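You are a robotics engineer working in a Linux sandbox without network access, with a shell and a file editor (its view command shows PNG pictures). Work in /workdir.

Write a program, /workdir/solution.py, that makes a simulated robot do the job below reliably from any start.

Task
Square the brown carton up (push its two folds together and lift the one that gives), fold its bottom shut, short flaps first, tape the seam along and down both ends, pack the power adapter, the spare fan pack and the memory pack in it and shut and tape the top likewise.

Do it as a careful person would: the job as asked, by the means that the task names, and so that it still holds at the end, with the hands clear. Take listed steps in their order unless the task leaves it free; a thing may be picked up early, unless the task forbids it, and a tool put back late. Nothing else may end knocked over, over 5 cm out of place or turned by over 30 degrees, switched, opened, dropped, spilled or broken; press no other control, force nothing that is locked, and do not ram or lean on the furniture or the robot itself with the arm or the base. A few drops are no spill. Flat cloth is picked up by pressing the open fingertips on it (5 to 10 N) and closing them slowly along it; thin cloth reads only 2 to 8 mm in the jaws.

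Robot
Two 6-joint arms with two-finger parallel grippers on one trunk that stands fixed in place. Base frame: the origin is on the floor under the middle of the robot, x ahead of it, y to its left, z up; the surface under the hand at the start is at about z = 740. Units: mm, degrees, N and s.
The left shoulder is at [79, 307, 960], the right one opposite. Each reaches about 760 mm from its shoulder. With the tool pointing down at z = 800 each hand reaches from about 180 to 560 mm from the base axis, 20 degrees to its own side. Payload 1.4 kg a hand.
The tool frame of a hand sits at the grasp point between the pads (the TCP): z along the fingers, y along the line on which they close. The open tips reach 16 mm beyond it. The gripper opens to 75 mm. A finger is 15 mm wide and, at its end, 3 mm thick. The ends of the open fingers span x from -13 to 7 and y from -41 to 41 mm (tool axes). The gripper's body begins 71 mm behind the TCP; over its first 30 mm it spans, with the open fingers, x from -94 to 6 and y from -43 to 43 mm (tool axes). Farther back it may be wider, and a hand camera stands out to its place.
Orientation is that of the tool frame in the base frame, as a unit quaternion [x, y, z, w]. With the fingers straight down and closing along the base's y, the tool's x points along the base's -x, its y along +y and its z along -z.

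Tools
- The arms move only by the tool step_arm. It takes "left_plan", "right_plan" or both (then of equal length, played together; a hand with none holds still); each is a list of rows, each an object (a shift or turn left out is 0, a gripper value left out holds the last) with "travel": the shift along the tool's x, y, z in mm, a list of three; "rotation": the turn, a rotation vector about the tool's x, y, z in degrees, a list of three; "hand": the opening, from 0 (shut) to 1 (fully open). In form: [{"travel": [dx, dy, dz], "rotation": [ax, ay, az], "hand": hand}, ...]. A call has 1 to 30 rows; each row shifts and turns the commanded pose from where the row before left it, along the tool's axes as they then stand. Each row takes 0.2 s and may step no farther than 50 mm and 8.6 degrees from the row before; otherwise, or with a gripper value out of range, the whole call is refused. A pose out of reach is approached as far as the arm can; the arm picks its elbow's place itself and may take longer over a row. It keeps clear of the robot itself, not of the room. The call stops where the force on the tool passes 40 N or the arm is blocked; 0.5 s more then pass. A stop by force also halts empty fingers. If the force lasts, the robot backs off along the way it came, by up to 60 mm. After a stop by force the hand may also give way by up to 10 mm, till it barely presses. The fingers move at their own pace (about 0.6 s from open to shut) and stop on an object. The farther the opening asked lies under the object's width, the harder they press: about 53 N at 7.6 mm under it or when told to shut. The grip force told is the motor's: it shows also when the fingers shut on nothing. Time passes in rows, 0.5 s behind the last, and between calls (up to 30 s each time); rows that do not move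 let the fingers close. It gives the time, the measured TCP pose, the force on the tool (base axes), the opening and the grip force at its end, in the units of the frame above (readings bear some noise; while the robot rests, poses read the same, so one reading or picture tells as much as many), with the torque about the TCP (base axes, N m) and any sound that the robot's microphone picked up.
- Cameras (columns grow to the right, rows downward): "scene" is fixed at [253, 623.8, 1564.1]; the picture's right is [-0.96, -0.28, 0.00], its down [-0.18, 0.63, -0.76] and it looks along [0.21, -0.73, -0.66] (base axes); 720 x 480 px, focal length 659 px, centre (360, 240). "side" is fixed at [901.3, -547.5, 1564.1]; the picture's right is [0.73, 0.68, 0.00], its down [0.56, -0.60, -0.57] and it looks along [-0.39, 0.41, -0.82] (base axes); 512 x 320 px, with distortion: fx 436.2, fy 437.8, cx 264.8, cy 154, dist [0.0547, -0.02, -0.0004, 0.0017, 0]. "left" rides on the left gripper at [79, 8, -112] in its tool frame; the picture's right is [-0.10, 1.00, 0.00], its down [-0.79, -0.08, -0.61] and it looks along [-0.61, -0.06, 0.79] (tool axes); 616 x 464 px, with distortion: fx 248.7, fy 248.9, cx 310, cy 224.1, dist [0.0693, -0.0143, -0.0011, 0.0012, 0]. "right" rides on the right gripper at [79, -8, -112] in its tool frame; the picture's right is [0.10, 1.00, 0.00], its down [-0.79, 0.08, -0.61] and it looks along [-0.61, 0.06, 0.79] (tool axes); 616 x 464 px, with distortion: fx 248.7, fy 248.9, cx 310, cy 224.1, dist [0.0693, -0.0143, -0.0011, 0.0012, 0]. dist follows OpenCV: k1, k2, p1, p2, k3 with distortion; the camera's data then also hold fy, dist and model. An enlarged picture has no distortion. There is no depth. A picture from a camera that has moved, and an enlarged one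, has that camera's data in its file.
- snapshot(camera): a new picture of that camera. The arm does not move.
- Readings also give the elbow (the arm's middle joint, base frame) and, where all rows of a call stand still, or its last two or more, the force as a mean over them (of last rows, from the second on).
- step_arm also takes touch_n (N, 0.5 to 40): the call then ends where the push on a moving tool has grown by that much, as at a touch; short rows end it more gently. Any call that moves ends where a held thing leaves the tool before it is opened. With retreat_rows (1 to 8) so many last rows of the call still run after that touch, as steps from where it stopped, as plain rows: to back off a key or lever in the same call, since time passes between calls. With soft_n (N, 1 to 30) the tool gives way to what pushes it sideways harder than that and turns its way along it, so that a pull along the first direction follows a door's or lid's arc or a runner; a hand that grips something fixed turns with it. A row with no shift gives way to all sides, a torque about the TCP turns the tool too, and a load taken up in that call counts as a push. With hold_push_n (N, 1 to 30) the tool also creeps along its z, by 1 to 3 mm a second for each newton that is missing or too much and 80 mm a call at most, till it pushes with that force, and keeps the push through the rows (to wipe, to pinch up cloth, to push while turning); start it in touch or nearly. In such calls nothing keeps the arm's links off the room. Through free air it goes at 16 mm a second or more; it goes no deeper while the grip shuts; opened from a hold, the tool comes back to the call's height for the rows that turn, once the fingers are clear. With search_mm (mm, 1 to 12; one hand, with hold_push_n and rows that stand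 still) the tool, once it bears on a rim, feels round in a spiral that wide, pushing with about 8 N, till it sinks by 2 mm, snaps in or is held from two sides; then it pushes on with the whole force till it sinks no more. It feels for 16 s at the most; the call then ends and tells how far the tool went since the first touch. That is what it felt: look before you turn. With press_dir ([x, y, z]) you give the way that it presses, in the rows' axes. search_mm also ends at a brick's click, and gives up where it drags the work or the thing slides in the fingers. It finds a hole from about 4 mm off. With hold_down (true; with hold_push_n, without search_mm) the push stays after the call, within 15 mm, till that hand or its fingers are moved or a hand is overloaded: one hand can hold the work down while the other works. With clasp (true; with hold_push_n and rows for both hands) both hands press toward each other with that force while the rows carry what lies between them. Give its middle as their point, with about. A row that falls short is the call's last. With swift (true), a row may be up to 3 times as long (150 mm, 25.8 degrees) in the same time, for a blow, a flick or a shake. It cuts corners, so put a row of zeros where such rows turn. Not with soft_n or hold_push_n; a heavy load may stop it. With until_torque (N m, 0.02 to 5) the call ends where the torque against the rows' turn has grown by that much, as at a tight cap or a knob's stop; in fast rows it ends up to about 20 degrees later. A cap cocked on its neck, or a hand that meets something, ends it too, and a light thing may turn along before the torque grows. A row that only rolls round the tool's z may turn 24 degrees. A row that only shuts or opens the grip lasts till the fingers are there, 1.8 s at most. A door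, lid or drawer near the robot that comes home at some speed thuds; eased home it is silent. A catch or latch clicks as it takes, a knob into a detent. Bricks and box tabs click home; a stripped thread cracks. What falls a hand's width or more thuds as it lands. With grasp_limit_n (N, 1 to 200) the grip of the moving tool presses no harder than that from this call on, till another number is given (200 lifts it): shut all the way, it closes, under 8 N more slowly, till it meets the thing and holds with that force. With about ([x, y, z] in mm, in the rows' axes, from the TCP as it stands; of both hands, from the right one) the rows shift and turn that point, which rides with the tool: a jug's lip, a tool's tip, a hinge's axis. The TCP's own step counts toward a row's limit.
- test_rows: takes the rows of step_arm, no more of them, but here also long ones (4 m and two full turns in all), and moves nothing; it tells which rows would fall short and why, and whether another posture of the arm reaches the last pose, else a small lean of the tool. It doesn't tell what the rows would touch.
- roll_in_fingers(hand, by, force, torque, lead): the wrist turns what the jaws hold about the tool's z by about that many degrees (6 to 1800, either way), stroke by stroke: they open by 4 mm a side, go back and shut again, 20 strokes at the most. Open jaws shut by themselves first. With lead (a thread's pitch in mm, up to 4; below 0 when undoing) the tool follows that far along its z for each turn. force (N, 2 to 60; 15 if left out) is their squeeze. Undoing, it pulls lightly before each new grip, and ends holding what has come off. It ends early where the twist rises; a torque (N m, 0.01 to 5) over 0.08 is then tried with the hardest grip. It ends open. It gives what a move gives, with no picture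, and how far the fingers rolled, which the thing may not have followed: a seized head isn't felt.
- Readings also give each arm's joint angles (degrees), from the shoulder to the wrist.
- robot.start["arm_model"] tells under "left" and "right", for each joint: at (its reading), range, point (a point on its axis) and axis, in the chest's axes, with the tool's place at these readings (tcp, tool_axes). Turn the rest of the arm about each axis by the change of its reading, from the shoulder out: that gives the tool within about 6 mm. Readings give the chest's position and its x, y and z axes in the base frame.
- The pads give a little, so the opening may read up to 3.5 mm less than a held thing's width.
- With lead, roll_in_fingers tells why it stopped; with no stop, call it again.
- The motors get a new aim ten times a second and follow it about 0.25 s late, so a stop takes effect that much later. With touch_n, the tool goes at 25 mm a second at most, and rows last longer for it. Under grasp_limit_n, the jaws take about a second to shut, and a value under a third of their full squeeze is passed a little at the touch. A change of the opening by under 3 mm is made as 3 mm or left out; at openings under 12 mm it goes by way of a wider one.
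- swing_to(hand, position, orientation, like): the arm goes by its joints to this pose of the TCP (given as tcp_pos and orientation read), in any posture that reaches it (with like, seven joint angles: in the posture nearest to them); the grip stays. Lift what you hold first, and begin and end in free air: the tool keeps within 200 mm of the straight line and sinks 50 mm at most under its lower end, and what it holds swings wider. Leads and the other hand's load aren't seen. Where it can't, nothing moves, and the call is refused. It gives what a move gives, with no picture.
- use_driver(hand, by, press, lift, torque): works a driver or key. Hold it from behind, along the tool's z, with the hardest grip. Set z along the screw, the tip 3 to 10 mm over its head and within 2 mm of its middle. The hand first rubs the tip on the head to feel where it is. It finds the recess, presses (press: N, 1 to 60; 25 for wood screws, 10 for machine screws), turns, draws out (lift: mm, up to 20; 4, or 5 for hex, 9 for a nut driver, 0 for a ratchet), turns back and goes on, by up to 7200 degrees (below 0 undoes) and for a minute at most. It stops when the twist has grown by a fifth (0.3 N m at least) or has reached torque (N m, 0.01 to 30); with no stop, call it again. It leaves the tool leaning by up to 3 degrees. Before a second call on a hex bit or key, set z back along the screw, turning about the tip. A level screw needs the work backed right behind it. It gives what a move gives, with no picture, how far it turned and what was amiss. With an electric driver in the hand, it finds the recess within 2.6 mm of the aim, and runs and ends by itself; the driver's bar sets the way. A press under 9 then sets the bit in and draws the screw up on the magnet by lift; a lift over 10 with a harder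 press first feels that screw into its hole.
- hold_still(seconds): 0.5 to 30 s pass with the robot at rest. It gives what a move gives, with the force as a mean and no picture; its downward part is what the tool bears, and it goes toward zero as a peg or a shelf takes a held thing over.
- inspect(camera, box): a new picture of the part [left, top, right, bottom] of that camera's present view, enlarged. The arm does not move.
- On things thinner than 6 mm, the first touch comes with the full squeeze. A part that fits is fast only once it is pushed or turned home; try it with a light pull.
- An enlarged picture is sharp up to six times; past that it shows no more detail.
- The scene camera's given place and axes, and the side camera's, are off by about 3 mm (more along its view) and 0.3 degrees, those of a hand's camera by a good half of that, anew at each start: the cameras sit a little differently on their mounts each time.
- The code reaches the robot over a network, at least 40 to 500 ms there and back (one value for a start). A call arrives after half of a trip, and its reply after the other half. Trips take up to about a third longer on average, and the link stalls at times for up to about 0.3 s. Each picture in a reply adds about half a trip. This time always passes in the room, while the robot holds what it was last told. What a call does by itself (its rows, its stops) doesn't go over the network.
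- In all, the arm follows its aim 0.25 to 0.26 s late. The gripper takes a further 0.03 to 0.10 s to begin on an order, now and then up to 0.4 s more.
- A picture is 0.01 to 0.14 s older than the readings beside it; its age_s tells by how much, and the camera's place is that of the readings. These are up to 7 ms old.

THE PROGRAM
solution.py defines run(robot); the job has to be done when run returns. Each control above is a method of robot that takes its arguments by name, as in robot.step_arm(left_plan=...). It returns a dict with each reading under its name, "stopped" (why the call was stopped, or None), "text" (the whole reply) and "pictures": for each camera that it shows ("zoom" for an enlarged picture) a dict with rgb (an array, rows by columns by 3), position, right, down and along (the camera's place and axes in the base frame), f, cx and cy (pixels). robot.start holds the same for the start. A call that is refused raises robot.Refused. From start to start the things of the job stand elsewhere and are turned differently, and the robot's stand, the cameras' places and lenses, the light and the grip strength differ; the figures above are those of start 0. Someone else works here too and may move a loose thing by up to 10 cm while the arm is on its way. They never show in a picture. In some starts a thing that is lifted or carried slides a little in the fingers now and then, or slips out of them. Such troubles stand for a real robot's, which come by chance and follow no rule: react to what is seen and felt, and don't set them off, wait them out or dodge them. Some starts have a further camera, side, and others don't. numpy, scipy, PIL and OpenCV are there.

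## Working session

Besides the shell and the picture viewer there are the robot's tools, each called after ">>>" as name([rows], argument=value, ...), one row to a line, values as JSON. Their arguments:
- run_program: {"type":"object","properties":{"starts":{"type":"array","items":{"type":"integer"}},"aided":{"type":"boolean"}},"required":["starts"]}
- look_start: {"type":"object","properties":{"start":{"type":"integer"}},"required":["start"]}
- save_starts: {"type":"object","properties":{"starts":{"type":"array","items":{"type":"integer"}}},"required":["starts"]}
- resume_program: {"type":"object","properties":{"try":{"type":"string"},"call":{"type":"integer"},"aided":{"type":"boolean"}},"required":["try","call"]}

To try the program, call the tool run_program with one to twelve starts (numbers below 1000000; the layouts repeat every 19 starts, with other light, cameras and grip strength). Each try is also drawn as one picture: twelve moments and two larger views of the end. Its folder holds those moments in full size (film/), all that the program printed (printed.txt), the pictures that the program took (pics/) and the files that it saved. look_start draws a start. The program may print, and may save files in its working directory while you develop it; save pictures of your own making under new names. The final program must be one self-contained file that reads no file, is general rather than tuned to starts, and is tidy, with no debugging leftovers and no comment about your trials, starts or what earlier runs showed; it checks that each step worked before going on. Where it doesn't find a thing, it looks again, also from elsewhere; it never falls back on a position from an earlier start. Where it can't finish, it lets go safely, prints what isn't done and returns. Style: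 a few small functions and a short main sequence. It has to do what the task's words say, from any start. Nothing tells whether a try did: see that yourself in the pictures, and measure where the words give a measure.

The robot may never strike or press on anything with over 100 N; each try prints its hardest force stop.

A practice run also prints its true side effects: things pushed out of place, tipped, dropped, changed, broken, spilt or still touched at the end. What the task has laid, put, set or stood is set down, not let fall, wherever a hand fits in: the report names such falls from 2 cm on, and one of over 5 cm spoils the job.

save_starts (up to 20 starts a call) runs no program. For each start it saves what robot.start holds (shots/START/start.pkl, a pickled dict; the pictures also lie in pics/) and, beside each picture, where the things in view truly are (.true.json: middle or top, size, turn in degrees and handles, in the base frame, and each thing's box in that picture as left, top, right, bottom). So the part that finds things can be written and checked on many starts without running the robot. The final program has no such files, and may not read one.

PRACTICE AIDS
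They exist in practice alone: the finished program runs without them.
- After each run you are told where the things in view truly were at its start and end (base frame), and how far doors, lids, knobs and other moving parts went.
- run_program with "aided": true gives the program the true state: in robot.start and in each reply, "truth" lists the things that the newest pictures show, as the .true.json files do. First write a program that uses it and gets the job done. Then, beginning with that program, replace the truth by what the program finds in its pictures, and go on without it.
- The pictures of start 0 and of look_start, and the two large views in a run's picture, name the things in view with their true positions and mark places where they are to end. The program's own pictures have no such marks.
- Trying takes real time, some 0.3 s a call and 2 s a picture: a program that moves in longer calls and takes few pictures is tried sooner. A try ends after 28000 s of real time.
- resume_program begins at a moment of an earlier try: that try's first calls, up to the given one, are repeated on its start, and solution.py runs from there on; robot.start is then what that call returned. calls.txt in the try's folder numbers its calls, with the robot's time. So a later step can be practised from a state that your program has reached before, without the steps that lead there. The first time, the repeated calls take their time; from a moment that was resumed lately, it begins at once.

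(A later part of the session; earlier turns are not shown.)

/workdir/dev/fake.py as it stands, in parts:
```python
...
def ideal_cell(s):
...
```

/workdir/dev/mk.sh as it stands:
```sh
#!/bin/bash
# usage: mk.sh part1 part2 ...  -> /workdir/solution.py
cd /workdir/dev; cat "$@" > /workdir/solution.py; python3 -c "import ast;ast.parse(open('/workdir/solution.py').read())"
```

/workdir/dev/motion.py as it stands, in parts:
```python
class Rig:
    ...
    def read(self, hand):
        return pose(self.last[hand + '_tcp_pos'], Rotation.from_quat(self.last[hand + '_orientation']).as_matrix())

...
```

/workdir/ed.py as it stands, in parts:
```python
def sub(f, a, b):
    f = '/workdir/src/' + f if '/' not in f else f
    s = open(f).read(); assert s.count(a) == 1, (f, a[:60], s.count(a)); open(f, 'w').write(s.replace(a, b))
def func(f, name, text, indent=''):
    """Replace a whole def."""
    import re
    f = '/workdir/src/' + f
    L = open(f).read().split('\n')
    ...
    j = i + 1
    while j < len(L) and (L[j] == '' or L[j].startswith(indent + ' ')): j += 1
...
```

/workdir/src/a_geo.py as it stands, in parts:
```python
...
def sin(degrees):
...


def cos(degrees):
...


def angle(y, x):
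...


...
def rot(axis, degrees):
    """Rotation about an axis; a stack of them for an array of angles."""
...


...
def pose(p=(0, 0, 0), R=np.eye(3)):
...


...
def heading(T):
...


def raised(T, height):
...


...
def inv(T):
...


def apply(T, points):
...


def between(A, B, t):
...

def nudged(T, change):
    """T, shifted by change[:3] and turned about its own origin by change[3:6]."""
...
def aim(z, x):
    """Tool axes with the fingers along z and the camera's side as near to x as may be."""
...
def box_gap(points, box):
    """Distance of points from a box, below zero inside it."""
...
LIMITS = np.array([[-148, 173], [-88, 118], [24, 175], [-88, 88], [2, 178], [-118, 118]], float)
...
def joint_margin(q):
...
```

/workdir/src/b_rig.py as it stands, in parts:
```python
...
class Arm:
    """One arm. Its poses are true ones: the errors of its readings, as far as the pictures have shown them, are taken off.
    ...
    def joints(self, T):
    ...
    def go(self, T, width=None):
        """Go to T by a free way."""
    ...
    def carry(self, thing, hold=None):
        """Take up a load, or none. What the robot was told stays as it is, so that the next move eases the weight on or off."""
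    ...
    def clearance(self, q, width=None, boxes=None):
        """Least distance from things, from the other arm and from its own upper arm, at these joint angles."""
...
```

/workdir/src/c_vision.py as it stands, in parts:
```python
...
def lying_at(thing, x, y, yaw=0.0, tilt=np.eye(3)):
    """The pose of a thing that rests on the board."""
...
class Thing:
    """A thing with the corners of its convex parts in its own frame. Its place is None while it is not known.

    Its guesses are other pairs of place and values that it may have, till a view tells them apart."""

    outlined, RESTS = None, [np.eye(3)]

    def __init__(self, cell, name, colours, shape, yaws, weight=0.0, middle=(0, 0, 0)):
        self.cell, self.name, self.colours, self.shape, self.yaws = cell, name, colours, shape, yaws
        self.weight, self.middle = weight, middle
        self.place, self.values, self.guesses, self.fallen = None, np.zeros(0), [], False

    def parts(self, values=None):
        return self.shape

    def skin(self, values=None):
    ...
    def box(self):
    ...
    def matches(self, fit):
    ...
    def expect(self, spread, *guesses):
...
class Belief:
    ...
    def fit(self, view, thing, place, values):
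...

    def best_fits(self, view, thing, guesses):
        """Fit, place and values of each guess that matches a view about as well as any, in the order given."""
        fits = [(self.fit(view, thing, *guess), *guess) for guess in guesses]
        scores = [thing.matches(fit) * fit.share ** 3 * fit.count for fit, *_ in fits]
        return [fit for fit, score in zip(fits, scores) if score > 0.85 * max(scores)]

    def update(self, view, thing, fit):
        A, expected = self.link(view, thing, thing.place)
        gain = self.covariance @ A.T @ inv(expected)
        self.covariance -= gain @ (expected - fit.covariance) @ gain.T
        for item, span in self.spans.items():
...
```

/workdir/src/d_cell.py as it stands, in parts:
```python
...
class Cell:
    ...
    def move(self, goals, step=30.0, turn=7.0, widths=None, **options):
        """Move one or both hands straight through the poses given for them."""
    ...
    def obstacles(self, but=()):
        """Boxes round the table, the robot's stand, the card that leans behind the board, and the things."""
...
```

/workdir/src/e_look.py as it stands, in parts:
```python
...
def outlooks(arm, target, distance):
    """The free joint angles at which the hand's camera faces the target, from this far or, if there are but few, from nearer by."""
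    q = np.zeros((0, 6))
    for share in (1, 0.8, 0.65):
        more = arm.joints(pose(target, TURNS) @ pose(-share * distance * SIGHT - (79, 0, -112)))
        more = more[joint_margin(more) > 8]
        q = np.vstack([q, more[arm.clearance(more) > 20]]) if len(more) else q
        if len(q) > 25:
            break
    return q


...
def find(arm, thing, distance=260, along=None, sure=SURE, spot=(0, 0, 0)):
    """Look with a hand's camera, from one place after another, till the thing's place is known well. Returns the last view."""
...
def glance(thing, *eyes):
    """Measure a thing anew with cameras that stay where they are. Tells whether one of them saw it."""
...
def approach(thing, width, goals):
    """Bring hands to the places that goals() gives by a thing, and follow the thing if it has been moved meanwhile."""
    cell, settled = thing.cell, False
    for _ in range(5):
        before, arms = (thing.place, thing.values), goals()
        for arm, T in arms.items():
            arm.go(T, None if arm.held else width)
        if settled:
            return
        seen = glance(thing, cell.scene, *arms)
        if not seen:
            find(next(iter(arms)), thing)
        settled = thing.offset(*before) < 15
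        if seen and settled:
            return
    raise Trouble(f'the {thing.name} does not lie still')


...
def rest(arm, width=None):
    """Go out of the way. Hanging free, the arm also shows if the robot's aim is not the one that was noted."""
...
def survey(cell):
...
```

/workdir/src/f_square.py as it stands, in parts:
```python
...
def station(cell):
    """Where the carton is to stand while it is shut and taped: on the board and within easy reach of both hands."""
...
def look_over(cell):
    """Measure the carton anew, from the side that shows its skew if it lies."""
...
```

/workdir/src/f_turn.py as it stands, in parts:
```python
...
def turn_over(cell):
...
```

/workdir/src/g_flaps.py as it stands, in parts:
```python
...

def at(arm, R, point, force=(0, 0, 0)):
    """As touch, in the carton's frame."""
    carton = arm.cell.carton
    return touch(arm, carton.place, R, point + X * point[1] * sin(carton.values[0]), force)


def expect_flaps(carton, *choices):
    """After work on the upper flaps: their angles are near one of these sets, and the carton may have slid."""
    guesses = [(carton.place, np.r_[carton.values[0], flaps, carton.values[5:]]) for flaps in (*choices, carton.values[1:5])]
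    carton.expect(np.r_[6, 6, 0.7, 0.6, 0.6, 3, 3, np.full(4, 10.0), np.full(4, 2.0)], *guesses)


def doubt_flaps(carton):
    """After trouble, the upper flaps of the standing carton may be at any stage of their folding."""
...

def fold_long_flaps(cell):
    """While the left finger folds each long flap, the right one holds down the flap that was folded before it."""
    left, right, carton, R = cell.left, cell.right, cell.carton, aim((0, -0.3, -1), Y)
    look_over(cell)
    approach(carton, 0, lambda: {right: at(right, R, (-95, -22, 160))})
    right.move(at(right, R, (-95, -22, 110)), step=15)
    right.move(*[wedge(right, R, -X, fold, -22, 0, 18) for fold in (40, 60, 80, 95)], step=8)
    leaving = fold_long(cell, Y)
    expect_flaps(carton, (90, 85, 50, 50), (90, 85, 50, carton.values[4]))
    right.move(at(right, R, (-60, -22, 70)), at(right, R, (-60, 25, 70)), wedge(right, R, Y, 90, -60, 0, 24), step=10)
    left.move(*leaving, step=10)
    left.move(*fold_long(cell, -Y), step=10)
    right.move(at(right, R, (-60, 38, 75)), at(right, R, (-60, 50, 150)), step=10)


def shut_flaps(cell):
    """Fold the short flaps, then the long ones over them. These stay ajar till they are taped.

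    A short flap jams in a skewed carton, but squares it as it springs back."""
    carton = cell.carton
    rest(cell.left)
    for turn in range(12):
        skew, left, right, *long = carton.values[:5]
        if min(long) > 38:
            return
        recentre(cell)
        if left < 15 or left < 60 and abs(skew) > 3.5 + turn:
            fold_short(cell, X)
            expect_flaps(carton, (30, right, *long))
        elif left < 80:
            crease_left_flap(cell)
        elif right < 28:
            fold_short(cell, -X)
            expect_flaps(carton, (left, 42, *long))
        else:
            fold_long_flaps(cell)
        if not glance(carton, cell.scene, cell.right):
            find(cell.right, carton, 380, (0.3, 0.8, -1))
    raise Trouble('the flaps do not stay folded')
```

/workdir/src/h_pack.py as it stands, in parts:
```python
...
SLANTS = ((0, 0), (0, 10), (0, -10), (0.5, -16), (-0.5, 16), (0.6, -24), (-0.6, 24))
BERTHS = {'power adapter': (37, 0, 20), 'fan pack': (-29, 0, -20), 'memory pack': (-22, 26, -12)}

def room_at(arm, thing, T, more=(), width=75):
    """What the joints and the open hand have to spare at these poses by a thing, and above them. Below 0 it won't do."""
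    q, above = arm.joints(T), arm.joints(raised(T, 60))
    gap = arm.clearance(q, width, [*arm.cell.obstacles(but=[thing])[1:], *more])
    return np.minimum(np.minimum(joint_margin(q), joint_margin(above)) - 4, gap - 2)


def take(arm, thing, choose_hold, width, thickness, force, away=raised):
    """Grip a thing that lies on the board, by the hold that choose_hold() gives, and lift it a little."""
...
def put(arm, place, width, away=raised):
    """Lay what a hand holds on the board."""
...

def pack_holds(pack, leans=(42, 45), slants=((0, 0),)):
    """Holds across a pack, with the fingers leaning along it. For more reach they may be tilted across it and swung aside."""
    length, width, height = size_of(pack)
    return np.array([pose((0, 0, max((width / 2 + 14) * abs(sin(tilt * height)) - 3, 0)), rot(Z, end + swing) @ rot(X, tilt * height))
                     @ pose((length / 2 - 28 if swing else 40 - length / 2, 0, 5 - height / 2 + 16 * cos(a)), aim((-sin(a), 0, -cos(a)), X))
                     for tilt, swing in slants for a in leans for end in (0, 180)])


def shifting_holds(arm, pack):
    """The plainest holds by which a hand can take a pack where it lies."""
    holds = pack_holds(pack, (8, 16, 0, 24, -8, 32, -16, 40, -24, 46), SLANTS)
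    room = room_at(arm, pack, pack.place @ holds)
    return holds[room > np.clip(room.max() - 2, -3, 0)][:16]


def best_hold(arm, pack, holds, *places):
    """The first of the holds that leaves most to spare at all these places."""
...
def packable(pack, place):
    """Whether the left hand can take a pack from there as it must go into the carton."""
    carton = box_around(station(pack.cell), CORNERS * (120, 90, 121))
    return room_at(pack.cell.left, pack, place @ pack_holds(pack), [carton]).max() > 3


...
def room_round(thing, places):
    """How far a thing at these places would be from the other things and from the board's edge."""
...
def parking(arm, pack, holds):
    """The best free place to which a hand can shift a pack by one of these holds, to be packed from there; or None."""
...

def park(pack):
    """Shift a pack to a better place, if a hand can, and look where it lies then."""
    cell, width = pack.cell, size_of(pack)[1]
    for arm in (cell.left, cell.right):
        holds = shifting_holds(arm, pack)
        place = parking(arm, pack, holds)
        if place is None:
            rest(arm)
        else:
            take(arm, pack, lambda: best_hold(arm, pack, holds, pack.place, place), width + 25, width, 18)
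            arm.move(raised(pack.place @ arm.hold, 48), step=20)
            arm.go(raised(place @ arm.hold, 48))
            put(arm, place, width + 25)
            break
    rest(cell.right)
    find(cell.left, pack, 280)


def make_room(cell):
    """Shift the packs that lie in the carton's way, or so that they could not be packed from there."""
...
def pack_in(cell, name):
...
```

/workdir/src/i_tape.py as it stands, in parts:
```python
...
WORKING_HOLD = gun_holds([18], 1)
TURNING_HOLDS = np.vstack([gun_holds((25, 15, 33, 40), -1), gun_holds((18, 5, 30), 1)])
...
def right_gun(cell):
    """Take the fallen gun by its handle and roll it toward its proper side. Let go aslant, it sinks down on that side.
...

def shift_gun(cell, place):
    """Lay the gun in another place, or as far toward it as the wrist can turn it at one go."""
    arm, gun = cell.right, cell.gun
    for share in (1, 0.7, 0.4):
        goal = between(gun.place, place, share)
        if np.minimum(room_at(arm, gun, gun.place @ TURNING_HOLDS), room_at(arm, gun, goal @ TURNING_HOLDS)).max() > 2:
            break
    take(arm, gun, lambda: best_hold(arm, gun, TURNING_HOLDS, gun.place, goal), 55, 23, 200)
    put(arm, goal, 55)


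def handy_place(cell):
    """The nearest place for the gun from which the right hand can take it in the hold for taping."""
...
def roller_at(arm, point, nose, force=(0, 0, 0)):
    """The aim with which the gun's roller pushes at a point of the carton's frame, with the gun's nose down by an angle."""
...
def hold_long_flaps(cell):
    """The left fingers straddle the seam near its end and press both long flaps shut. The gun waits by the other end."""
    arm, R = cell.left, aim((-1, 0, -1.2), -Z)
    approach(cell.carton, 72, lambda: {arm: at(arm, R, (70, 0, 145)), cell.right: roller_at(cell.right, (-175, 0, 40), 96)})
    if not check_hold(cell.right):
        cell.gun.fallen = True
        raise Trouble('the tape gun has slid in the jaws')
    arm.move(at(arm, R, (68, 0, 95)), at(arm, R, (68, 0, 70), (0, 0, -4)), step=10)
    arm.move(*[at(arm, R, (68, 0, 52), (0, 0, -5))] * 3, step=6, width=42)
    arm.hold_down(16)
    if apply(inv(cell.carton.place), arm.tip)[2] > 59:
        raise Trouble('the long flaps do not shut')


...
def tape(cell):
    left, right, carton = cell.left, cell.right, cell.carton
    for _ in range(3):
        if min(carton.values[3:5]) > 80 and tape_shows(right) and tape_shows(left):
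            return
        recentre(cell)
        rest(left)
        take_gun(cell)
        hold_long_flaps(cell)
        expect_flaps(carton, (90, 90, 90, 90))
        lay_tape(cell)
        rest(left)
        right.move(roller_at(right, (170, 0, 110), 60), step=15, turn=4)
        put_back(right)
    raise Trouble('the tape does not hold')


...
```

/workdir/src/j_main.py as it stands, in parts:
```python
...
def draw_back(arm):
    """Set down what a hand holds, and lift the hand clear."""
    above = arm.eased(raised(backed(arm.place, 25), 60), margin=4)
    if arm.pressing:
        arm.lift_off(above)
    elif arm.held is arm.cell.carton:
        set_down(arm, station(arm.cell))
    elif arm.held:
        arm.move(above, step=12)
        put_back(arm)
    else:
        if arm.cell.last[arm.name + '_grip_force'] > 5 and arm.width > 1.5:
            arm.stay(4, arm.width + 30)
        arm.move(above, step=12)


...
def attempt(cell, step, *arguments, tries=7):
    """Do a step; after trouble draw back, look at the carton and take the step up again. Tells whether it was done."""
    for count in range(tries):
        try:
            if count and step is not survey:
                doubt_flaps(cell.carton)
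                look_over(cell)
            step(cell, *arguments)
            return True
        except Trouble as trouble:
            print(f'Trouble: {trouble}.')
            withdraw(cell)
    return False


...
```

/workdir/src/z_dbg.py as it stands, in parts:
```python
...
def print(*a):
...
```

View /workdir/v/a.png

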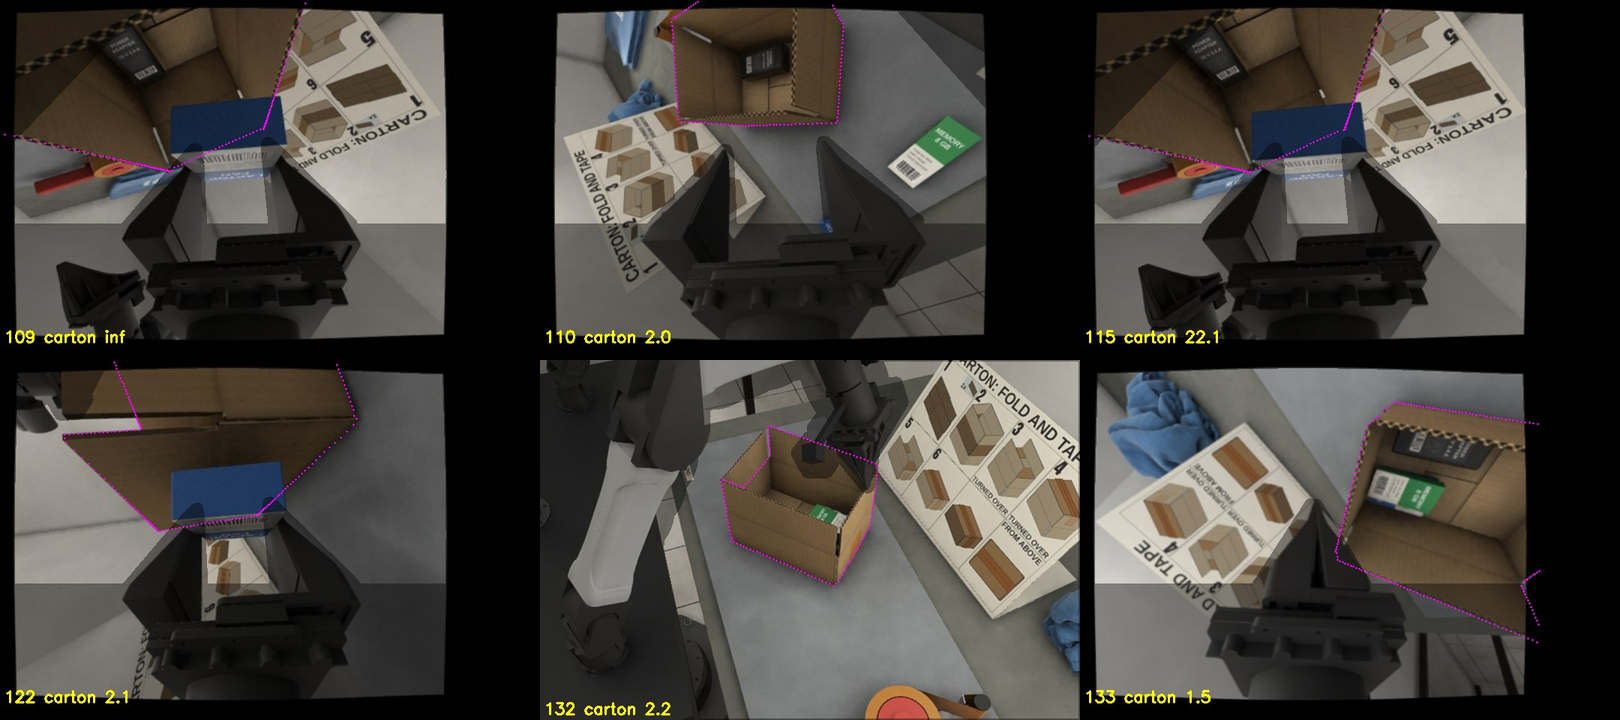

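```bash
cd /workdir && python3 - <<'EOF'
exec(open('ed.py').read())
func('c_vision.py','best_fits','''
    def best_fits(self, view, thing, guesses):
        """Fit, place and values of each guess that suits a view about as well as the best match, in the order given.

        A view that shows little of the thing rules out little."""
        fits = [(self.fit(view, thing, *guess), *guess) for guess in guesses]
        scores = [fit.share ** 3 * fit.count for fit, *_ in fits]
        best = max([score for (fit, *_), score in zip(fits, scores) if thing.matches(fit)], default=math.inf)
        return [fit for fit, score in zip(fits, scores) if score > np.clip(best - 8, 0.5 * best, 0.85 * best)]
''','    ')
# flaps
f='g_flaps.py'
sub(f,'''
def at(arm, R''','''
STAGES = ((0, 0, 0, 0), (30, 0, 0, 0), (92, 0, 0, 0), (92, 42, 0, 0), (92, 85, 50, 0), (92, 85, 50, 50), (90, 90, 90, 90))


def at(arm, R''')
func(f,'expect_flaps','''
def expect_flaps(carton, *choices):
    """The angles of the upper flaps are near one of these sets, else as they were, else at any stage of their folding."""
    guesses = [(carton.place, np.r_[carton.values[0], flaps, carton.values[5:]]) for flaps in (*choices, carton.values[1:5], *STAGES)]
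    carton.expect(np.r_[6, 6, 0.7, 0.6, 0.6, 3, 3, np.full(4, 10.0), np.full(4, 2.0)], *guesses)
''')
func(f,'doubt_flaps','')
sub(f,'''    rest(cell.left)
    for turn in range(12):
''','''    rest(cell.left)
    expect_flaps(carton)
    for turn in range(12):
        if not glance(carton, cell.scene, cell.right):
            find(cell.right, carton, 380, (0.3, 0.8, -1))
''')
sub(f,'''            fold_long_flaps(cell)
        if not glance(carton, cell.scene, cell.right):
            find(cell.right, carton, 380, (0.3, 0.8, -1))
''','''            fold_long_flaps(cell)
''')
sub('j_main.py','''                doubt_flaps(cell.carton)
                look_over(cell)
''','''                if step in (shut_flaps, tape) and not (cell.carton.guesses or cell.carton.lies):
                    expect_flaps(cell.carton)
                look_over(cell)
''')
# looks
sub('e_look.py','from this far or, if there are but few, from nearer by."""','from this far or, if there are but few, from nearer and farther."""')
sub('e_look.py','for share in (1, 0.8, 0.65):','for share in (1, 0.8, 1.25, 0.65, 1.5):')
sub('e_look.py','            find(next(iter(arms)), thing)\n','            find(next(iter(arms)), thing, 220 + 0.8 * thing.radius)\n')
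# packs on their sides
sub('c_vision.py',"    outlined, RESTS = None, [np.eye(3)]\n","    outlined, RESTS = None, [np.eye(3), rot(X, 90)]\n")
f='h_pack.py'
func(f,'room_at','''
def room_at(arm, thing, T, more=(), width=75):
    """What the joints and the open hand have to spare at these poses by a thing, and above them. Below 0 it won't do."""
    q, above = arm.joints(T), arm.joints(raised(T, 60))
    (board, half), *boxes = arm.cell.obstacles(but=[thing])
    gap = arm.clearance(q, width, [(raised(board, -10), half), *boxes, *more])
    return np.minimum(np.minimum(joint_margin(q), joint_margin(above)) - 4, gap - 2)
''')
func(f,'size_of','''
def size_of(pack, roll=0):
    return np.abs(rot(X, roll) @ (2 * pack.skin().max(0)))


def roll_of(place):
    """0 for a pack that lies flat, 90 for one that stands on its side."""
    return 90 * round(angle(place[2, 1], place[2, 2]) / 90)
''')
func(f,'pack_holds','''
def pack_holds(pack, leans=(42, 45), slants=((0, 0),), roll=0):
    """Holds across a pack, with the fingers leaning along it. For more reach they may be tilted across it and swung aside."""
    length, width, height = size_of(pack, roll)
    deep = min(height, 30)
    return np.array([pose(R=rot(X, -roll)) @ pose((0, 0, max((width / 2 + 14) * abs(sin(tilt * deep)) - 3, 0)), rot(Z, end + swing) @ rot(X, tilt * deep))
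                     @ pose((length / 2 - 28 if swing else 40 - length / 2, 0, height / 2 - deep + 5 + 16 * cos(a)), aim((-sin(a), 0, -cos(a)), X))
                     for tilt, swing in slants for a in leans for end in (0, 180)])
''')
sub(f,"40, -24, 46), SLANTS)","40, -24, 46), SLANTS, roll_of(pack.place))")
sub(f,"    return room_at(pack.cell.left, pack, place @ pack_holds(pack), [carton]).max() > 3","    return roll_of(place) == 0 and room_at(pack.cell.left, pack, place @ pack_holds(pack), [carton]).max() > 3")
func(f,'park','''
def park(pack):
    """Shift a pack to a better place, if a hand can, and look where it lies then. One on its side is let go aslant, to sink down flat."""
    cell, roll = pack.cell, roll_of(pack.place)
    width, flat = size_of(pack, roll)[1], lying_at(pack, 0, 0)
    for arm, tilt in itertools.product((cell.left, cell.right), (roll - 52, roll + 52) if roll else (0,)):
        if arm is cell.right:
            rest(cell.left)
        holds, aslant = shifting_holds(arm, pack), inv(flat) @ lying_at(pack, 0, 0, 0, rot(X, tilt))
        place = parking(arm, pack, aslant @ holds)
        if place is not None:
            take(arm, pack, lambda: best_hold(arm, pack, holds, pack.place, place @ aslant), width + 25, width, 18)
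            arm.move(raised(pack.place @ arm.hold, 48), step=20)
            arm.go(raised(place @ aslant @ arm.hold, 48))
            put(arm, place @ aslant, width + 25, backed if roll else raised)
            break
    rest(cell.right)
    find(cell.left, pack, 280)
''')
# gun
f='i_tape.py'
func(f,'shift_gun','''
def shift_gun(cell, place):
    """Lay the gun in another place, or as far toward it as the wrist can turn it at one go, or else wherever the hand can."""
    arm, gun = cell.right, cell.gun
    for share in (1, 0.7, 0.4):
        goal = between(gun.place, place, share)
        if np.minimum(room_at(arm, gun, gun.place @ TURNING_HOLDS), room_at(arm, gun, goal @ TURNING_HOLDS)).max() > 2:
            take(arm, gun, lambda: best_hold(arm, gun, TURNING_HOLDS, gun.place, goal), 55, 23, 200)
            put(arm, goal, 55)
            return
    right_gun(cell)
''')
EOF
cat dev/t25.py | head -40; cat > dev/t29.py <<'EOF'
exec(open('/workdir/dev/fake.py').read())
log=lambda *a:0
for s in (9,16,14,0,15,17):
    c=ideal_cell(s); survey(c); a=c.right; a.carry(c.gun,WORKING_HOLD[0]); out=[]
    for fl in (0,1):
        c.carton.values=np.r_[0,np.zeros(4),np.full(4,90.*fl)]; S=station(c); low=-3 if fl else -18
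        for p,n in (((-175,0,40),96),((-160,0,40),96),((-150,0,low),96),((-122,0,66),88),((160,0,low),58),((170,0,110),60)):
            m=[]
            for d in [(0,0,0)]+[(30*cos(w),30*sin(w),y) for w in range(0,360,45) for y in (-6,6)]:
                c.carton.place=nudged(S,np.r_[d[:2],0,0,0,d[2]]); q=a.joints(roller_at(a,np.array(p),n)); mm=np.minimum(q-LIMITS[:,0],LIMITS[:,1]-q); m.append((mm.min(),mm.argmin()+1))
            out.append('%d/%d(j%d)'%(m[0][0],*min(m)))
    print(s,S[:2,3].round(),*out)
EOF
python3 dev/t29.py
```

```text
"""t25.py: righting a fallen gun on the ideal robot, from random places"""
import sys; args=sys.argv[1:]; sys.argv=['x']
exec(open('/workdir/dev/t9.py').read().split('_parking=parking')[0])
check_hold=lambda a:0
_put=put
def put(arm,place,width,away=raised):
    hold=arm.hold; _put(arm,place,width,away); t=np.degrees(np.arccos(min(place[2,2],1))); c=arm.cell
    c.notes+=f' [{"roll" if away is backed else "shift"} {t:.0f} y{heading(place):.0f} h{np.degrees(np.arctan2(hold[1,2],-hold[2,2])):.0f}]'
    c.next=lying_at(c.gun,*place[:2,3],heading(place),np.eye(3) if t<65 else Gun.RESTS[2] if t<120 else Gun.RESTS[1])
def one(k):
    r=np.random.default_rng(k); s=k%19; c=ideal_cell(s); c.notes=''; c.next=None
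    survey(c); c.gun_home=c.gun.place; c.carton.values=np.r_[0,90,87,52,50,np.zeros(4)]; c.carton.place=station(c); c.packs=[]
    see=c.see
    def see2(view,thing,near=None,reach=0):
        if thing is c.gun and c.next is not None: thing.place,c.next=c.next,None
        return see(view,thing)
    c.see=see2
    a=r.choice([0,0,1,1,2,3,4])
    while True:
        P=lying_at(c.gun,c.board.place[0,3]+r.uniform(-120,240),r.uniform(-520,0),r.uniform(-180,180),Gun.RESTS[a])
        if box_gap(apply(P,c.gun.skin()),c.carton.box()).min()>5: break
    c.gun.place=P; c.gun.fallen=True; t0=time.time()
    try: return_gun(c); e='OK'
    except Trouble as x: e=f'{x} {[f.name for f in traceback.extract_tb(x.__traceback__)[2:5]]}'
    h=apply(P,(-50,-18,0))
    return f'{k} a{a} handle {h[0]:.0f},{h[1]:.0f} y{heading(P):.0f}{c.notes} {e} {time.time()-t0:.0f}s'
if __name__=='__main__':
    import multiprocessing as mp
    with mp.Pool(2) as p:
        for r in p.imap(one,list(map(int,args)) if args else range(40)): print(r)
9 [486. -83.] 33/-7(j3) 38/-8(j3) 41/30(j3) 49/30(j3) 54/43(j3) 54/45(j5) 39/20(j3) 40/29(j3) 41/34(j5) 49/40(j5) 48/34(j3) 54/45(j5)
16 [484. -84.] 34/-8(j3) 39/-9(j3) 41/31(j3) 49/31(j3) 53/42(j3) 54/45(j5) 39/22(j3) 40/30(j3) 41/33(j5) 49/40(j5) 48/33(j3) 54/45(j5)
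14 [ 440. -108.] 36/20(j3) 37/29(j3) 38/30(j5) 46/37(j5) 48/36(j3) 49/39(j5) 36/29(j5) 37/30(j5) 38/30(j5) 46/37(j5) 40/26(j3) 48/39(j5)
0 [ 434. -111.] 35/23(j3) 36/29(j5) 37/30(j5) 45/36(j5) 47/35(j3) 48/38(j5) 35/29(j5) 36/29(j5) 37/30(j5) 45/36(j5) 39/25(j3) 48/38(j5)
15 [ 422. -118.] 34/28(j5) 35/29(j5) 36/29(j5) 44/35(j5) 45/34(j3) 46/37(j5) 34/28(j5) 35/29(j5) 36/29(j5) 44/35(j5) 37/24(j3) 46/37(j5)
17 [ 422. -118.] 34/28(j5) 35/29(j5) 36/29(j5) 44/35(j5) 45/34(j3) 46/37(j5) 34/28(j5) 35/29(j5) 36/29(j5) 44/35(j5) 37/24(j3) 46/37(j5)
```

```bash
cd /workdir && python3 - <<'EOF'
exec(open('ed.py').read())
sub('i_tape.py',"roller_at(cell.right, (-175, 0, 40), 96)","roller_at(cell.right, (-170, 0, 27 if cell.carton.floored else 5), 96)")
EOF
sed -i 's/((-175,0,40),96),((-160,0,40),96)/((-170,0,27 if fl else 5),96)/' dev/t29.py; python3 dev/t29.py | head -3; sed -i 's/check_hold=lambda a:0/check_hold=lambda a:True/' dev/t25.py; OMP_NUM_THREADS=1 timeout 550 python3 dev/t25.py $(seq 0 59) | cut -c1-210 > /tmp/t25.txt; grep -c " OK " /tmp/t25.txt; grep -v " OK " /tmp/t25.txt; nproc
```

```text
9 [486. -83.] 40/7(j3) 41/30(j3) 49/30(j3) 54/43(j3) 54/45(j5) 40/27(j3) 41/34(j5) 49/40(j5) 48/34(j3) 54/45(j5)
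16 [484. -84.] 40/9(j3) 41/31(j3) 49/31(j3) 53/42(j3) 54/45(j5) 40/28(j3) 41/33(j5) 49/40(j5) 48/33(j3) 54/45(j5)
14 [ 440. -108.] 36/29(j5) 38/30(j5) 46/37(j5) 48/36(j3) 49/39(j5) 36/29(j5) 38/30(j5) 46/37(j5) 40/26(j3) 48/39(j5)
51
1 a1 handle 724,-478 y162 the tape gun lies where it cannot be gripped ['right_gun', 'laying'] 0s
9 a1 handle 712,-94 y130 the tape gun lies where it cannot be gripped ['right_gun', 'laying'] 0s
19 a2 handle 767,-358 y-158 the tape gun lies where it cannot be gripped ['right_gun', 'laying'] 0s
28 a2 handle 807,-111 y-168 the tape gun lies where it cannot be gripped ['right_gun', 'laying'] 0s
32 a4 handle 677,-14 y168 the tape gun lies where it cannot be gripped ['right_gun', 'laying'] 0s
36 a1 handle 483,-248 y13 the tape gun lies where it cannot be gripped ['right_gun', 'laying'] 0s
38 a0 handle 761,-533 y121 the tape gun lies where it cannot be gripped ['right_gun', 'laying'] 0s
47 a0 handle 736,-233 y-143 the tape gun lies where it cannot be gripped ['right_gun', 'laying'] 0s
52 a4 handle 540,5 y-37 the tape gun lies where it cannot be gripped ['right_gun', 'laying'] 1s
2
```

```bash
cd /workdir && cat > dev/t30.py <<'EOF'
"""t30.py mode n0 n1: random dry runs. mode p: fallen packs; c: strayed carton"""
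import sys; args=sys.argv[1:]; sys.argv=['x']
exec(open('/workdir/dev/t9.py').read().split('_parking=parking')[0])
tape_shows=lambda a:True; check_hold=lambda a:True
Arm.lift_off=lambda s,*p:(setattr(s,'pressing',False),s.move(*p))
_put=put
def put(arm,place,width,away=raised):
    if arm.held is not arm.cell.gun: arm.cell.notes+=f' [{arm.name[0]} {place[0,3]:.0f},{place[1,3]:.0f} r{angle(place[2,1],place[2,2]):.0f}]'
    _put(arm,place,width,away)
def packs(k,r,c):
    make_room(c); c.carton.values=np.r_[0,np.zeros(4),np.full(4,90.)]; c.carton.place=nudged(station(c),np.r_[r.normal(0,8,2),0,0,0,r.normal(0,2)]); c.notes=''
    name=list(BERTHS)[r.integers(3)]; p,=[p for p in c.packs if p.name==name]; c.packs=[q for q in c.packs if list(BERTHS).index(q.name)>=list(BERTHS).index(name)]
    while True:
        t=r.uniform(0,0.6); xy=(1-t)*p.place[:2,3]+t*c.carton.place[:2,3]+r.normal(0,30,2)
        P=lying_at(p,*xy,heading(p.place)+r.normal(0,40),p.RESTS[int(r.random()<0.4)])
        if min(box_gap(apply(P,np.vstack([p.skin(),p.skin()*(0,1,1)])),b).min() for b in c.obstacles(but=[p])[1:])>1: break
    p.place=P; p.fallen=True; loc=apply(inv(c.carton.place),P[:3,3])
    c.notes=f'{name[:3]} {P[0,3]:.0f},{P[1,3]:.0f} y{heading(P):.0f} r{roll_of(P)} in carton {loc[0]:.0f},{loc[1]:.0f} gap {room_round(p,P[None])[0]:.0f}'
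    lies=[False]; global lies_inside; lies_inside=lambda p:box_gap(p.place[:3,3],c.carton.box())<-10
    pack_in(c,name)
def carton(k,r,c):
    make_room(c); fl=r.integers(2); c.carton.values=np.r_[r.normal(0,1.5),np.zeros(4),np.full(4,90.*fl)]
    w=r.uniform(0,360); far=r.choice([34,34,80]); d=np.r_[far*cos(w),far*sin(w),0,0,0,r.uniform(-1,1)*(6.9 if far<35 else 25)]
    c.carton.place=nudged(station(c),d); c.notes=f'floored{fl} stray {d[[0,1,5]].round()}'
    if fl:
        for n in BERTHS: pack_in(c,n)
    shut_flaps(c); tape(c)
    if not fl: turn_over(c)
def one(k):
    r=np.random.default_rng(k); s=k%19; c=ideal_cell(s); c.notes=''; t0=time.time(); survey(c)
    try: {'p':packs,'c':carton}[args[0]](k,r,c); e='OK'
    except Trouble as x: e=f'{x} {[f.name for f in traceback.extract_tb(x.__traceback__)[2:7]]}'
    return f'{k} L{s} {c.notes} {e} {time.time()-t0:.0f}s'
if __name__=='__main__':
    import multiprocessing as mp
    with mp.Pool(2) as p:
        for r in p.imap(one,range(int(args[1]),int(args[2])) if args[1]!='=' else list(map(int,args[2:]))): print(r,flush=True)
EOF
OMP_NUM_THREADS=1 timeout 570 python3 dev/t30.py p 0 76 | cut -c1-230 > /tmp/p.txt; grep -c " OK " /tmp/p.txt; grep -v " OK " /tmp/p.txt
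```

```text
69
17 L17 mem 358,91 y148 r90 in carton 202,-84 gap 42 the memory pack lies where it cannot be gripped ['pack_in', 'stow', 'take', 'take', 'approach'] 13s
29 L10 fan 312,51 y75 r90 in carton 196,-35 gap 49 [l 335,80 r38] a hand cannot reach its aim ['pack_in', 'park', 'put', 'put', 'move'] 8s
33 L14 pow 565,-7 y-156 r90 in carton -9,-161 gap 26 the power adapter lies where it cannot be gripped ['pack_in', 'stow', 'take', 'take', 'approach'] 10s
37 L18 mem 539,92 y12 r90 in carton 92,-222 gap 65 the memory pack lies where it cannot be gripped ['pack_in', 'stow', 'take', 'take', 'approach'] 12s
52 L14 mem 505,91 y9 r90 in carton 96,-186 gap 64 the memory pack lies where it cannot be gripped ['pack_in', 'stow', 'take', 'take', 'approach'] 16s
55 L17 mem 373,108 y136 r90 in carton 222,-127 gap 75 the memory pack lies where it cannot be gripped ['pack_in', 'stow', 'take', 'take', 'approach'] 14s
60 L3 mem 534,103 y-87 r90 in carton 79,-227 gap 110 the memory pack lies where it cannot be gripped ['pack_in', 'stow', 'take', 'take', 'approach'] 15s
```

```bash
cd /workdir && ls && wc -l src/* && cat mk.sh && cat src/h_pack.py
```

```text
dev
ed.py
last.sh
log.sh
mk.sh
pics
pics.sh
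rep.sh
rr.sh
runs
shots
solution.py
src
start0
tools_view.py
v
  212 src/a_geo.py
  212 src/b_rig.py
  390 src/c_vision.py
  135 src/d_cell.py
  158 src/e_look.py
  136 src/f_square.py
   69 src/f_turn.py
  108 src/g_flaps.py
  201 src/h_pack.py
  200 src/i_tape.py
   59 src/j_main.py
  146 src/z_dbg.py
 2026 total
#!/bin/bash
# mk.sh [extra.py]: final program, or with the debug part and an extra file
cd /workdir/src; cat [a-x]_*.py > /workdir/solution.py
if [ -n "$1" ]; then cat z_dbg.py /workdir/dev/$1 >> /workdir/solution.py; fi
python3 -c "import ast;ast.parse(open('/workdir/solution.py').read())"


# ---------------------------------------------------------------- carrying things, and packing

SLANTS = ((0, 0), (0, 10), (0, -10), (0.5, -16), (-0.5, 16), (0.6, -24), (-0.6, 24))
BERTHS = {'power adapter': (37, 0, 20), 'fan pack': (-29, 0, -20), 'memory pack': (-22, 26, -12)}


def room_at(arm, thing, T, more=(), width=75):
    """What the joints and the open hand have to spare at these poses by a thing, and above them. Below 0 it won't do."""
    q, above = arm.joints(T), arm.joints(raised(T, 60))
    (board, half), *boxes = arm.cell.obstacles(but=[thing])
    gap = arm.clearance(q, width, [(raised(board, -10), half), *boxes, *more])
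    return np.minimum(np.minimum(joint_margin(q), joint_margin(above)) - 4, gap - 2)


def take(arm, thing, choose_hold, width, thickness, force, away=raised):
    """Grip a thing that lies on the board, by the hold that choose_hold() gives, and lift it a little."""
    approach(thing, width, lambda: {arm: away(thing.place @ choose_hold(), 60)})
    hold = choose_hold()
    T = thing.place @ hold
    arm.move(away(T, 38), step=15)
    arm.move(T, step=8)
    arm.stay(8, 0, grasp_limit_n=force)
    if not -5 < arm.width - thickness < 4 + 25 * math.hypot(hold[0, 1], hold[2, 1]):
        arm.stay(4, width)
        arm.move(away(T, 60), step=12)
        raise Trouble(f'the {thing.name} is not gripped')
    arm.source = thing.place
    arm.carry(thing, hold)
    arm.move(raised(T, 15), step=6, turn=4)


def let_go(arm, width):
    T = arm.aim
    arm.held.expect(np.r_[4, 4, 1, 0.4, 0.4, 3], (arm.place @ inv(arm.hold), arm.held.values))
    arm.carry(None)
    arm.move(T, step=15, turn=5)
    arm.stay(5, width)


def put(arm, place, width, away=raised):
    """Lay what a hand holds on the board."""
    thing, T = arm.held, place @ arm.hold
    arm.move(raised(T, 15), step=15, turn=4)
    arm.move(raised(T, -1), step=5)
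    let_go(arm, width)
    thing.place = lying_at(thing, *thing.place[:2, 3], heading(thing.place))
    arm.move(away(T, 60), step=15)


def put_back(arm):
    arm.go(raised(arm.source @ arm.hold, 60))
    put(arm, arm.source, min(arm.width + 30, 75))


def size_of(pack, roll=0):
    return np.abs(rot(X, roll) @ (2 * pack.skin().max(0)))


def roll_of(place):
    """0 for a pack that lies flat, 90 for one that stands on its side."""
    return 90 * round(angle(place[2, 1], place[2, 2]) / 90)


def pack_holds(pack, leans=(42, 45), slants=((0, 0),), roll=0):
    """Holds across a pack, with the fingers leaning along it. For more reach they may be tilted across it and swung aside."""
    length, width, height = size_of(pack, roll)
    deep = min(height, 30)
    return np.array([pose(R=rot(X, -roll)) @ pose((0, 0, max((width / 2 + 14) * abs(sin(tilt * deep)) - 3, 0)), rot(Z, end + swing) @ rot(X, tilt * deep))
                     @ pose((length / 2 - 28 if swing else 40 - length / 2, 0, height / 2 - deep + 5 + 16 * cos(a)), aim((-sin(a), 0, -cos(a)), X))
                     for tilt, swing in slants for a in leans for end in (0, 180)])


def shifting_holds(arm, pack):
    """The plainest holds by which a hand can take a pack where it lies."""
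    holds = pack_holds(pack, (8, 16, 0, 24, -8, 32, -16, 40, -24, 46), SLANTS, roll_of(pack.place))
    room = room_at(arm, pack, pack.place @ holds)
    return holds[room > np.clip(room.max() - 2, -3, 0)][:16]


def best_hold(arm, pack, holds, *places):
    """The first of the holds that leaves most to spare at all these places."""
    room = np.min([room_at(arm, pack, place @ holds) for place in places], 0) if len(holds) else [-1]
    if max(room) < -3:
        raise Trouble(f'the {pack.name} lies where it cannot be gripped')
    return holds[np.argmax(np.minimum(room, 6))]


def packable(pack, place):
    """Whether the left hand can take a pack from there as it must go into the carton."""
    carton = box_around(station(pack.cell), CORNERS * (120, 90, 121))
    return roll_of(place) == 0 and room_at(pack.cell.left, pack, place @ pack_holds(pack), [carton]).max() > 3


def in_the_way(pack, places):
    """How far a pack at these places would reach in where the carton is to be opened, or to be stood and turned over."""
    cell, carton = pack.cell, pack.cell.carton
    zones = [box_around(station(cell), block((-135, -115, -400), (135, 150, 0)))]
    if carton.lies:
        zones.append(box_around(under(carton), block((-125, -330, -200), (125, 165, 200))))
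    rim = np.vstack([pack.skin(), pack.skin() * (0, 1, 1)])
    return -np.min([box_gap(apply(places, rim), zone).min(-1) for zone in zones], 0)


def room_round(thing, places):
    """How far a thing at these places would be from the other things and from the board's edge."""
    corners = apply(places, np.vstack([thing.skin() * (a, 1, 1) for a in (1, 0.4, 0)]))
    gaps = np.min([box_gap(corners, box).min(-1) for box in thing.cell.obstacles(but=[thing])[1:]], 0)
    return np.where(thing.cell.on_board(corners, -12).all(-1), gaps, -1)


def parking(arm, pack, holds):
    """The best free place to which a hand can shift a pack by one of these holds, to be packed from there; or None."""
    cell, here = pack.cell, pack.place
    x, y, turn = (a.ravel() for a in np.meshgrid(np.arange(-150, 151, 25), np.arange(60, 411, 25), np.arange(-90, 91, 15)))
    places = lying_at(pack, x + cell.board.place[0, 3], y + cell.board.place[1, 3], heading(here) + turn)
    gaps, spare = room_round(pack, places), joint_margin(cell.left.joints(places[:, None] @ pack_holds(pack))).max(1)
    cost = np.linalg.norm(places[:, :2, 3] - here[:2, 3], axis=1) + np.abs(turn) + 6 * np.maximum(45 - gaps, 0)
    cost += 6 * np.maximum(45 - spare, 0) + 30 * np.maximum(in_the_way(pack, places) + 12, 0) * (arm is cell.left)
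    allowed = (gaps > 15) & (joint_margin(arm.joints(places[:, None] @ holds)) > 8).any(1)
    best = [k for k in sorted(np.flatnonzero(allowed), key=cost.__getitem__)[:150] if room_at(arm, pack, places[k] @ holds).max() > 3]
    return places[min(best, key=lambda k: cost[k] + 250 * (not packable(pack, places[k])))] if best else None


def park(pack):
    """Shift a pack to a better place, if a hand can, and look where it lies then. One on its side is let go aslant, to sink down flat."""
    cell, roll = pack.cell, roll_of(pack.place)
    width, flat = size_of(pack, roll)[1], lying_at(pack, 0, 0)
    for arm, tilt in itertools.product((cell.left, cell.right), (roll - 52, roll + 52) if roll else (0,)):
        if arm is cell.right:
            rest(cell.left)
        holds, aslant = shifting_holds(arm, pack), inv(flat) @ lying_at(pack, 0, 0, 0, rot(X, tilt))
        place = parking(arm, pack, aslant @ holds)
        if place is not None:
            take(arm, pack, lambda: best_hold(arm, pack, holds, pack.place, place @ aslant), width + 25, width, 18)
            arm.move(raised(pack.place @ arm.hold, 48), step=20)
            arm.go(raised(place @ aslant @ arm.hold, 48))
            put(arm, place @ aslant, width + 25, backed if roll else raised)
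            break
    rest(cell.right)
    find(cell.left, pack, 280)


def make_room(cell):
    """Shift the packs that lie in the carton's way, or so that they could not be packed from there."""
    for pack in cell.packs * 3:
        if pack.fallen:
            find(cell.left, pack, 280)
        if in_the_way(pack, pack.place) > 0 or not packable(pack, pack.place):
            park(pack)
    if max(in_the_way(pack, pack.place) for pack in cell.packs) > 25:
        raise Trouble("a pack lies in the carton's way")


def stow(cell, pack):
    """Lay a pack in the open carton, well away from the left flap. The hand goes in aslant, with its camera."""
    arm, carton = cell.left, cell.carton
    (length, width, height), (side, floor, tilt) = size_of(pack), BERTHS[pack.name]
    take(arm, pack, lambda: best_hold(arm, pack, pack_holds(pack), pack.place), width + 25, width, 18)
    berth = pose((length / 2 - 101, side, floor - 41 + (height * cos(tilt) + width * abs(sin(tilt))) / 2), rot(X, tilt))
    inside = berth @ pack_holds(pack, [45])[0]
    way = [pose((x, y, z), inside[:3, :3]) for x, y, z in ((40, side / 2, 165), (-25, side / 2, 142), (-59, side / 2, 110), (-59, side, floor + 15))]
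    arm.move(raised(arm.aim, 40), step=15)
    approach(carton, None, lambda: {arm: carton.place @ way[0]})
    arm.move(*[carton.place @ T for T in way[1:]], step=12)
    arm.move(carton.place @ inside, step=6)
    let_go(arm, width + 12)
    arm.move(*[carton.place @ T for T in way[::-1]], step=12)


def lies_inside(pack):
    """Whether a look down into the carton shows the pack's colour there, and not just card in the shade."""
    cell = pack.cell
    spots = np.stack(np.meshgrid(np.arange(-106, 107, 4), np.arange(-72, 73, 4), -15), -1)[:, :, 0]
    for aside in (0, 0.25, -0.25):
        view = find(cell.left, cell.carton, 330, cell.carton.place[:3, :3] @ (-abs(aside), aside, -1), 2 * SURE)
        cell.single_out(view, pack)
        pixels = view.project(apply(cell.carton.place, spots))
        colours = sample(view.rgb, pixels).reshape(-1, 3)
        unlike_card = np.ptp(np.log((colours + 8) / (commonest(colours) + 8)), axis=1) > 0.2
        area = 16 * (unlike_card & (sample(pack.colours(view)[1] * view.inside, pixels).ravel() > 0.3)).sum()
        log('INSIDE', pack.name, round(area / np.prod(size_of(pack)[:2]), 2))
        if area > 0.2 * np.prod(size_of(pack)[:2]):
            return True
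    return False


def pack_in(cell, name):
    pack, = (pack for pack in cell.packs if pack.name == name)
    for _ in range(4):
        if box_gap(pack.place[:3, 3], cell.carton.box()) < 10 and lies_inside(pack):
            cell.packs.remove(pack)
            return
        recentre(cell)
        find(cell.left, pack, 280)
        for _ in range(3):
            if not packable(pack, pack.place):
                park(pack)
        stow(cell, pack)
    raise Trouble(f'the {name} does not end up in the carton')
```

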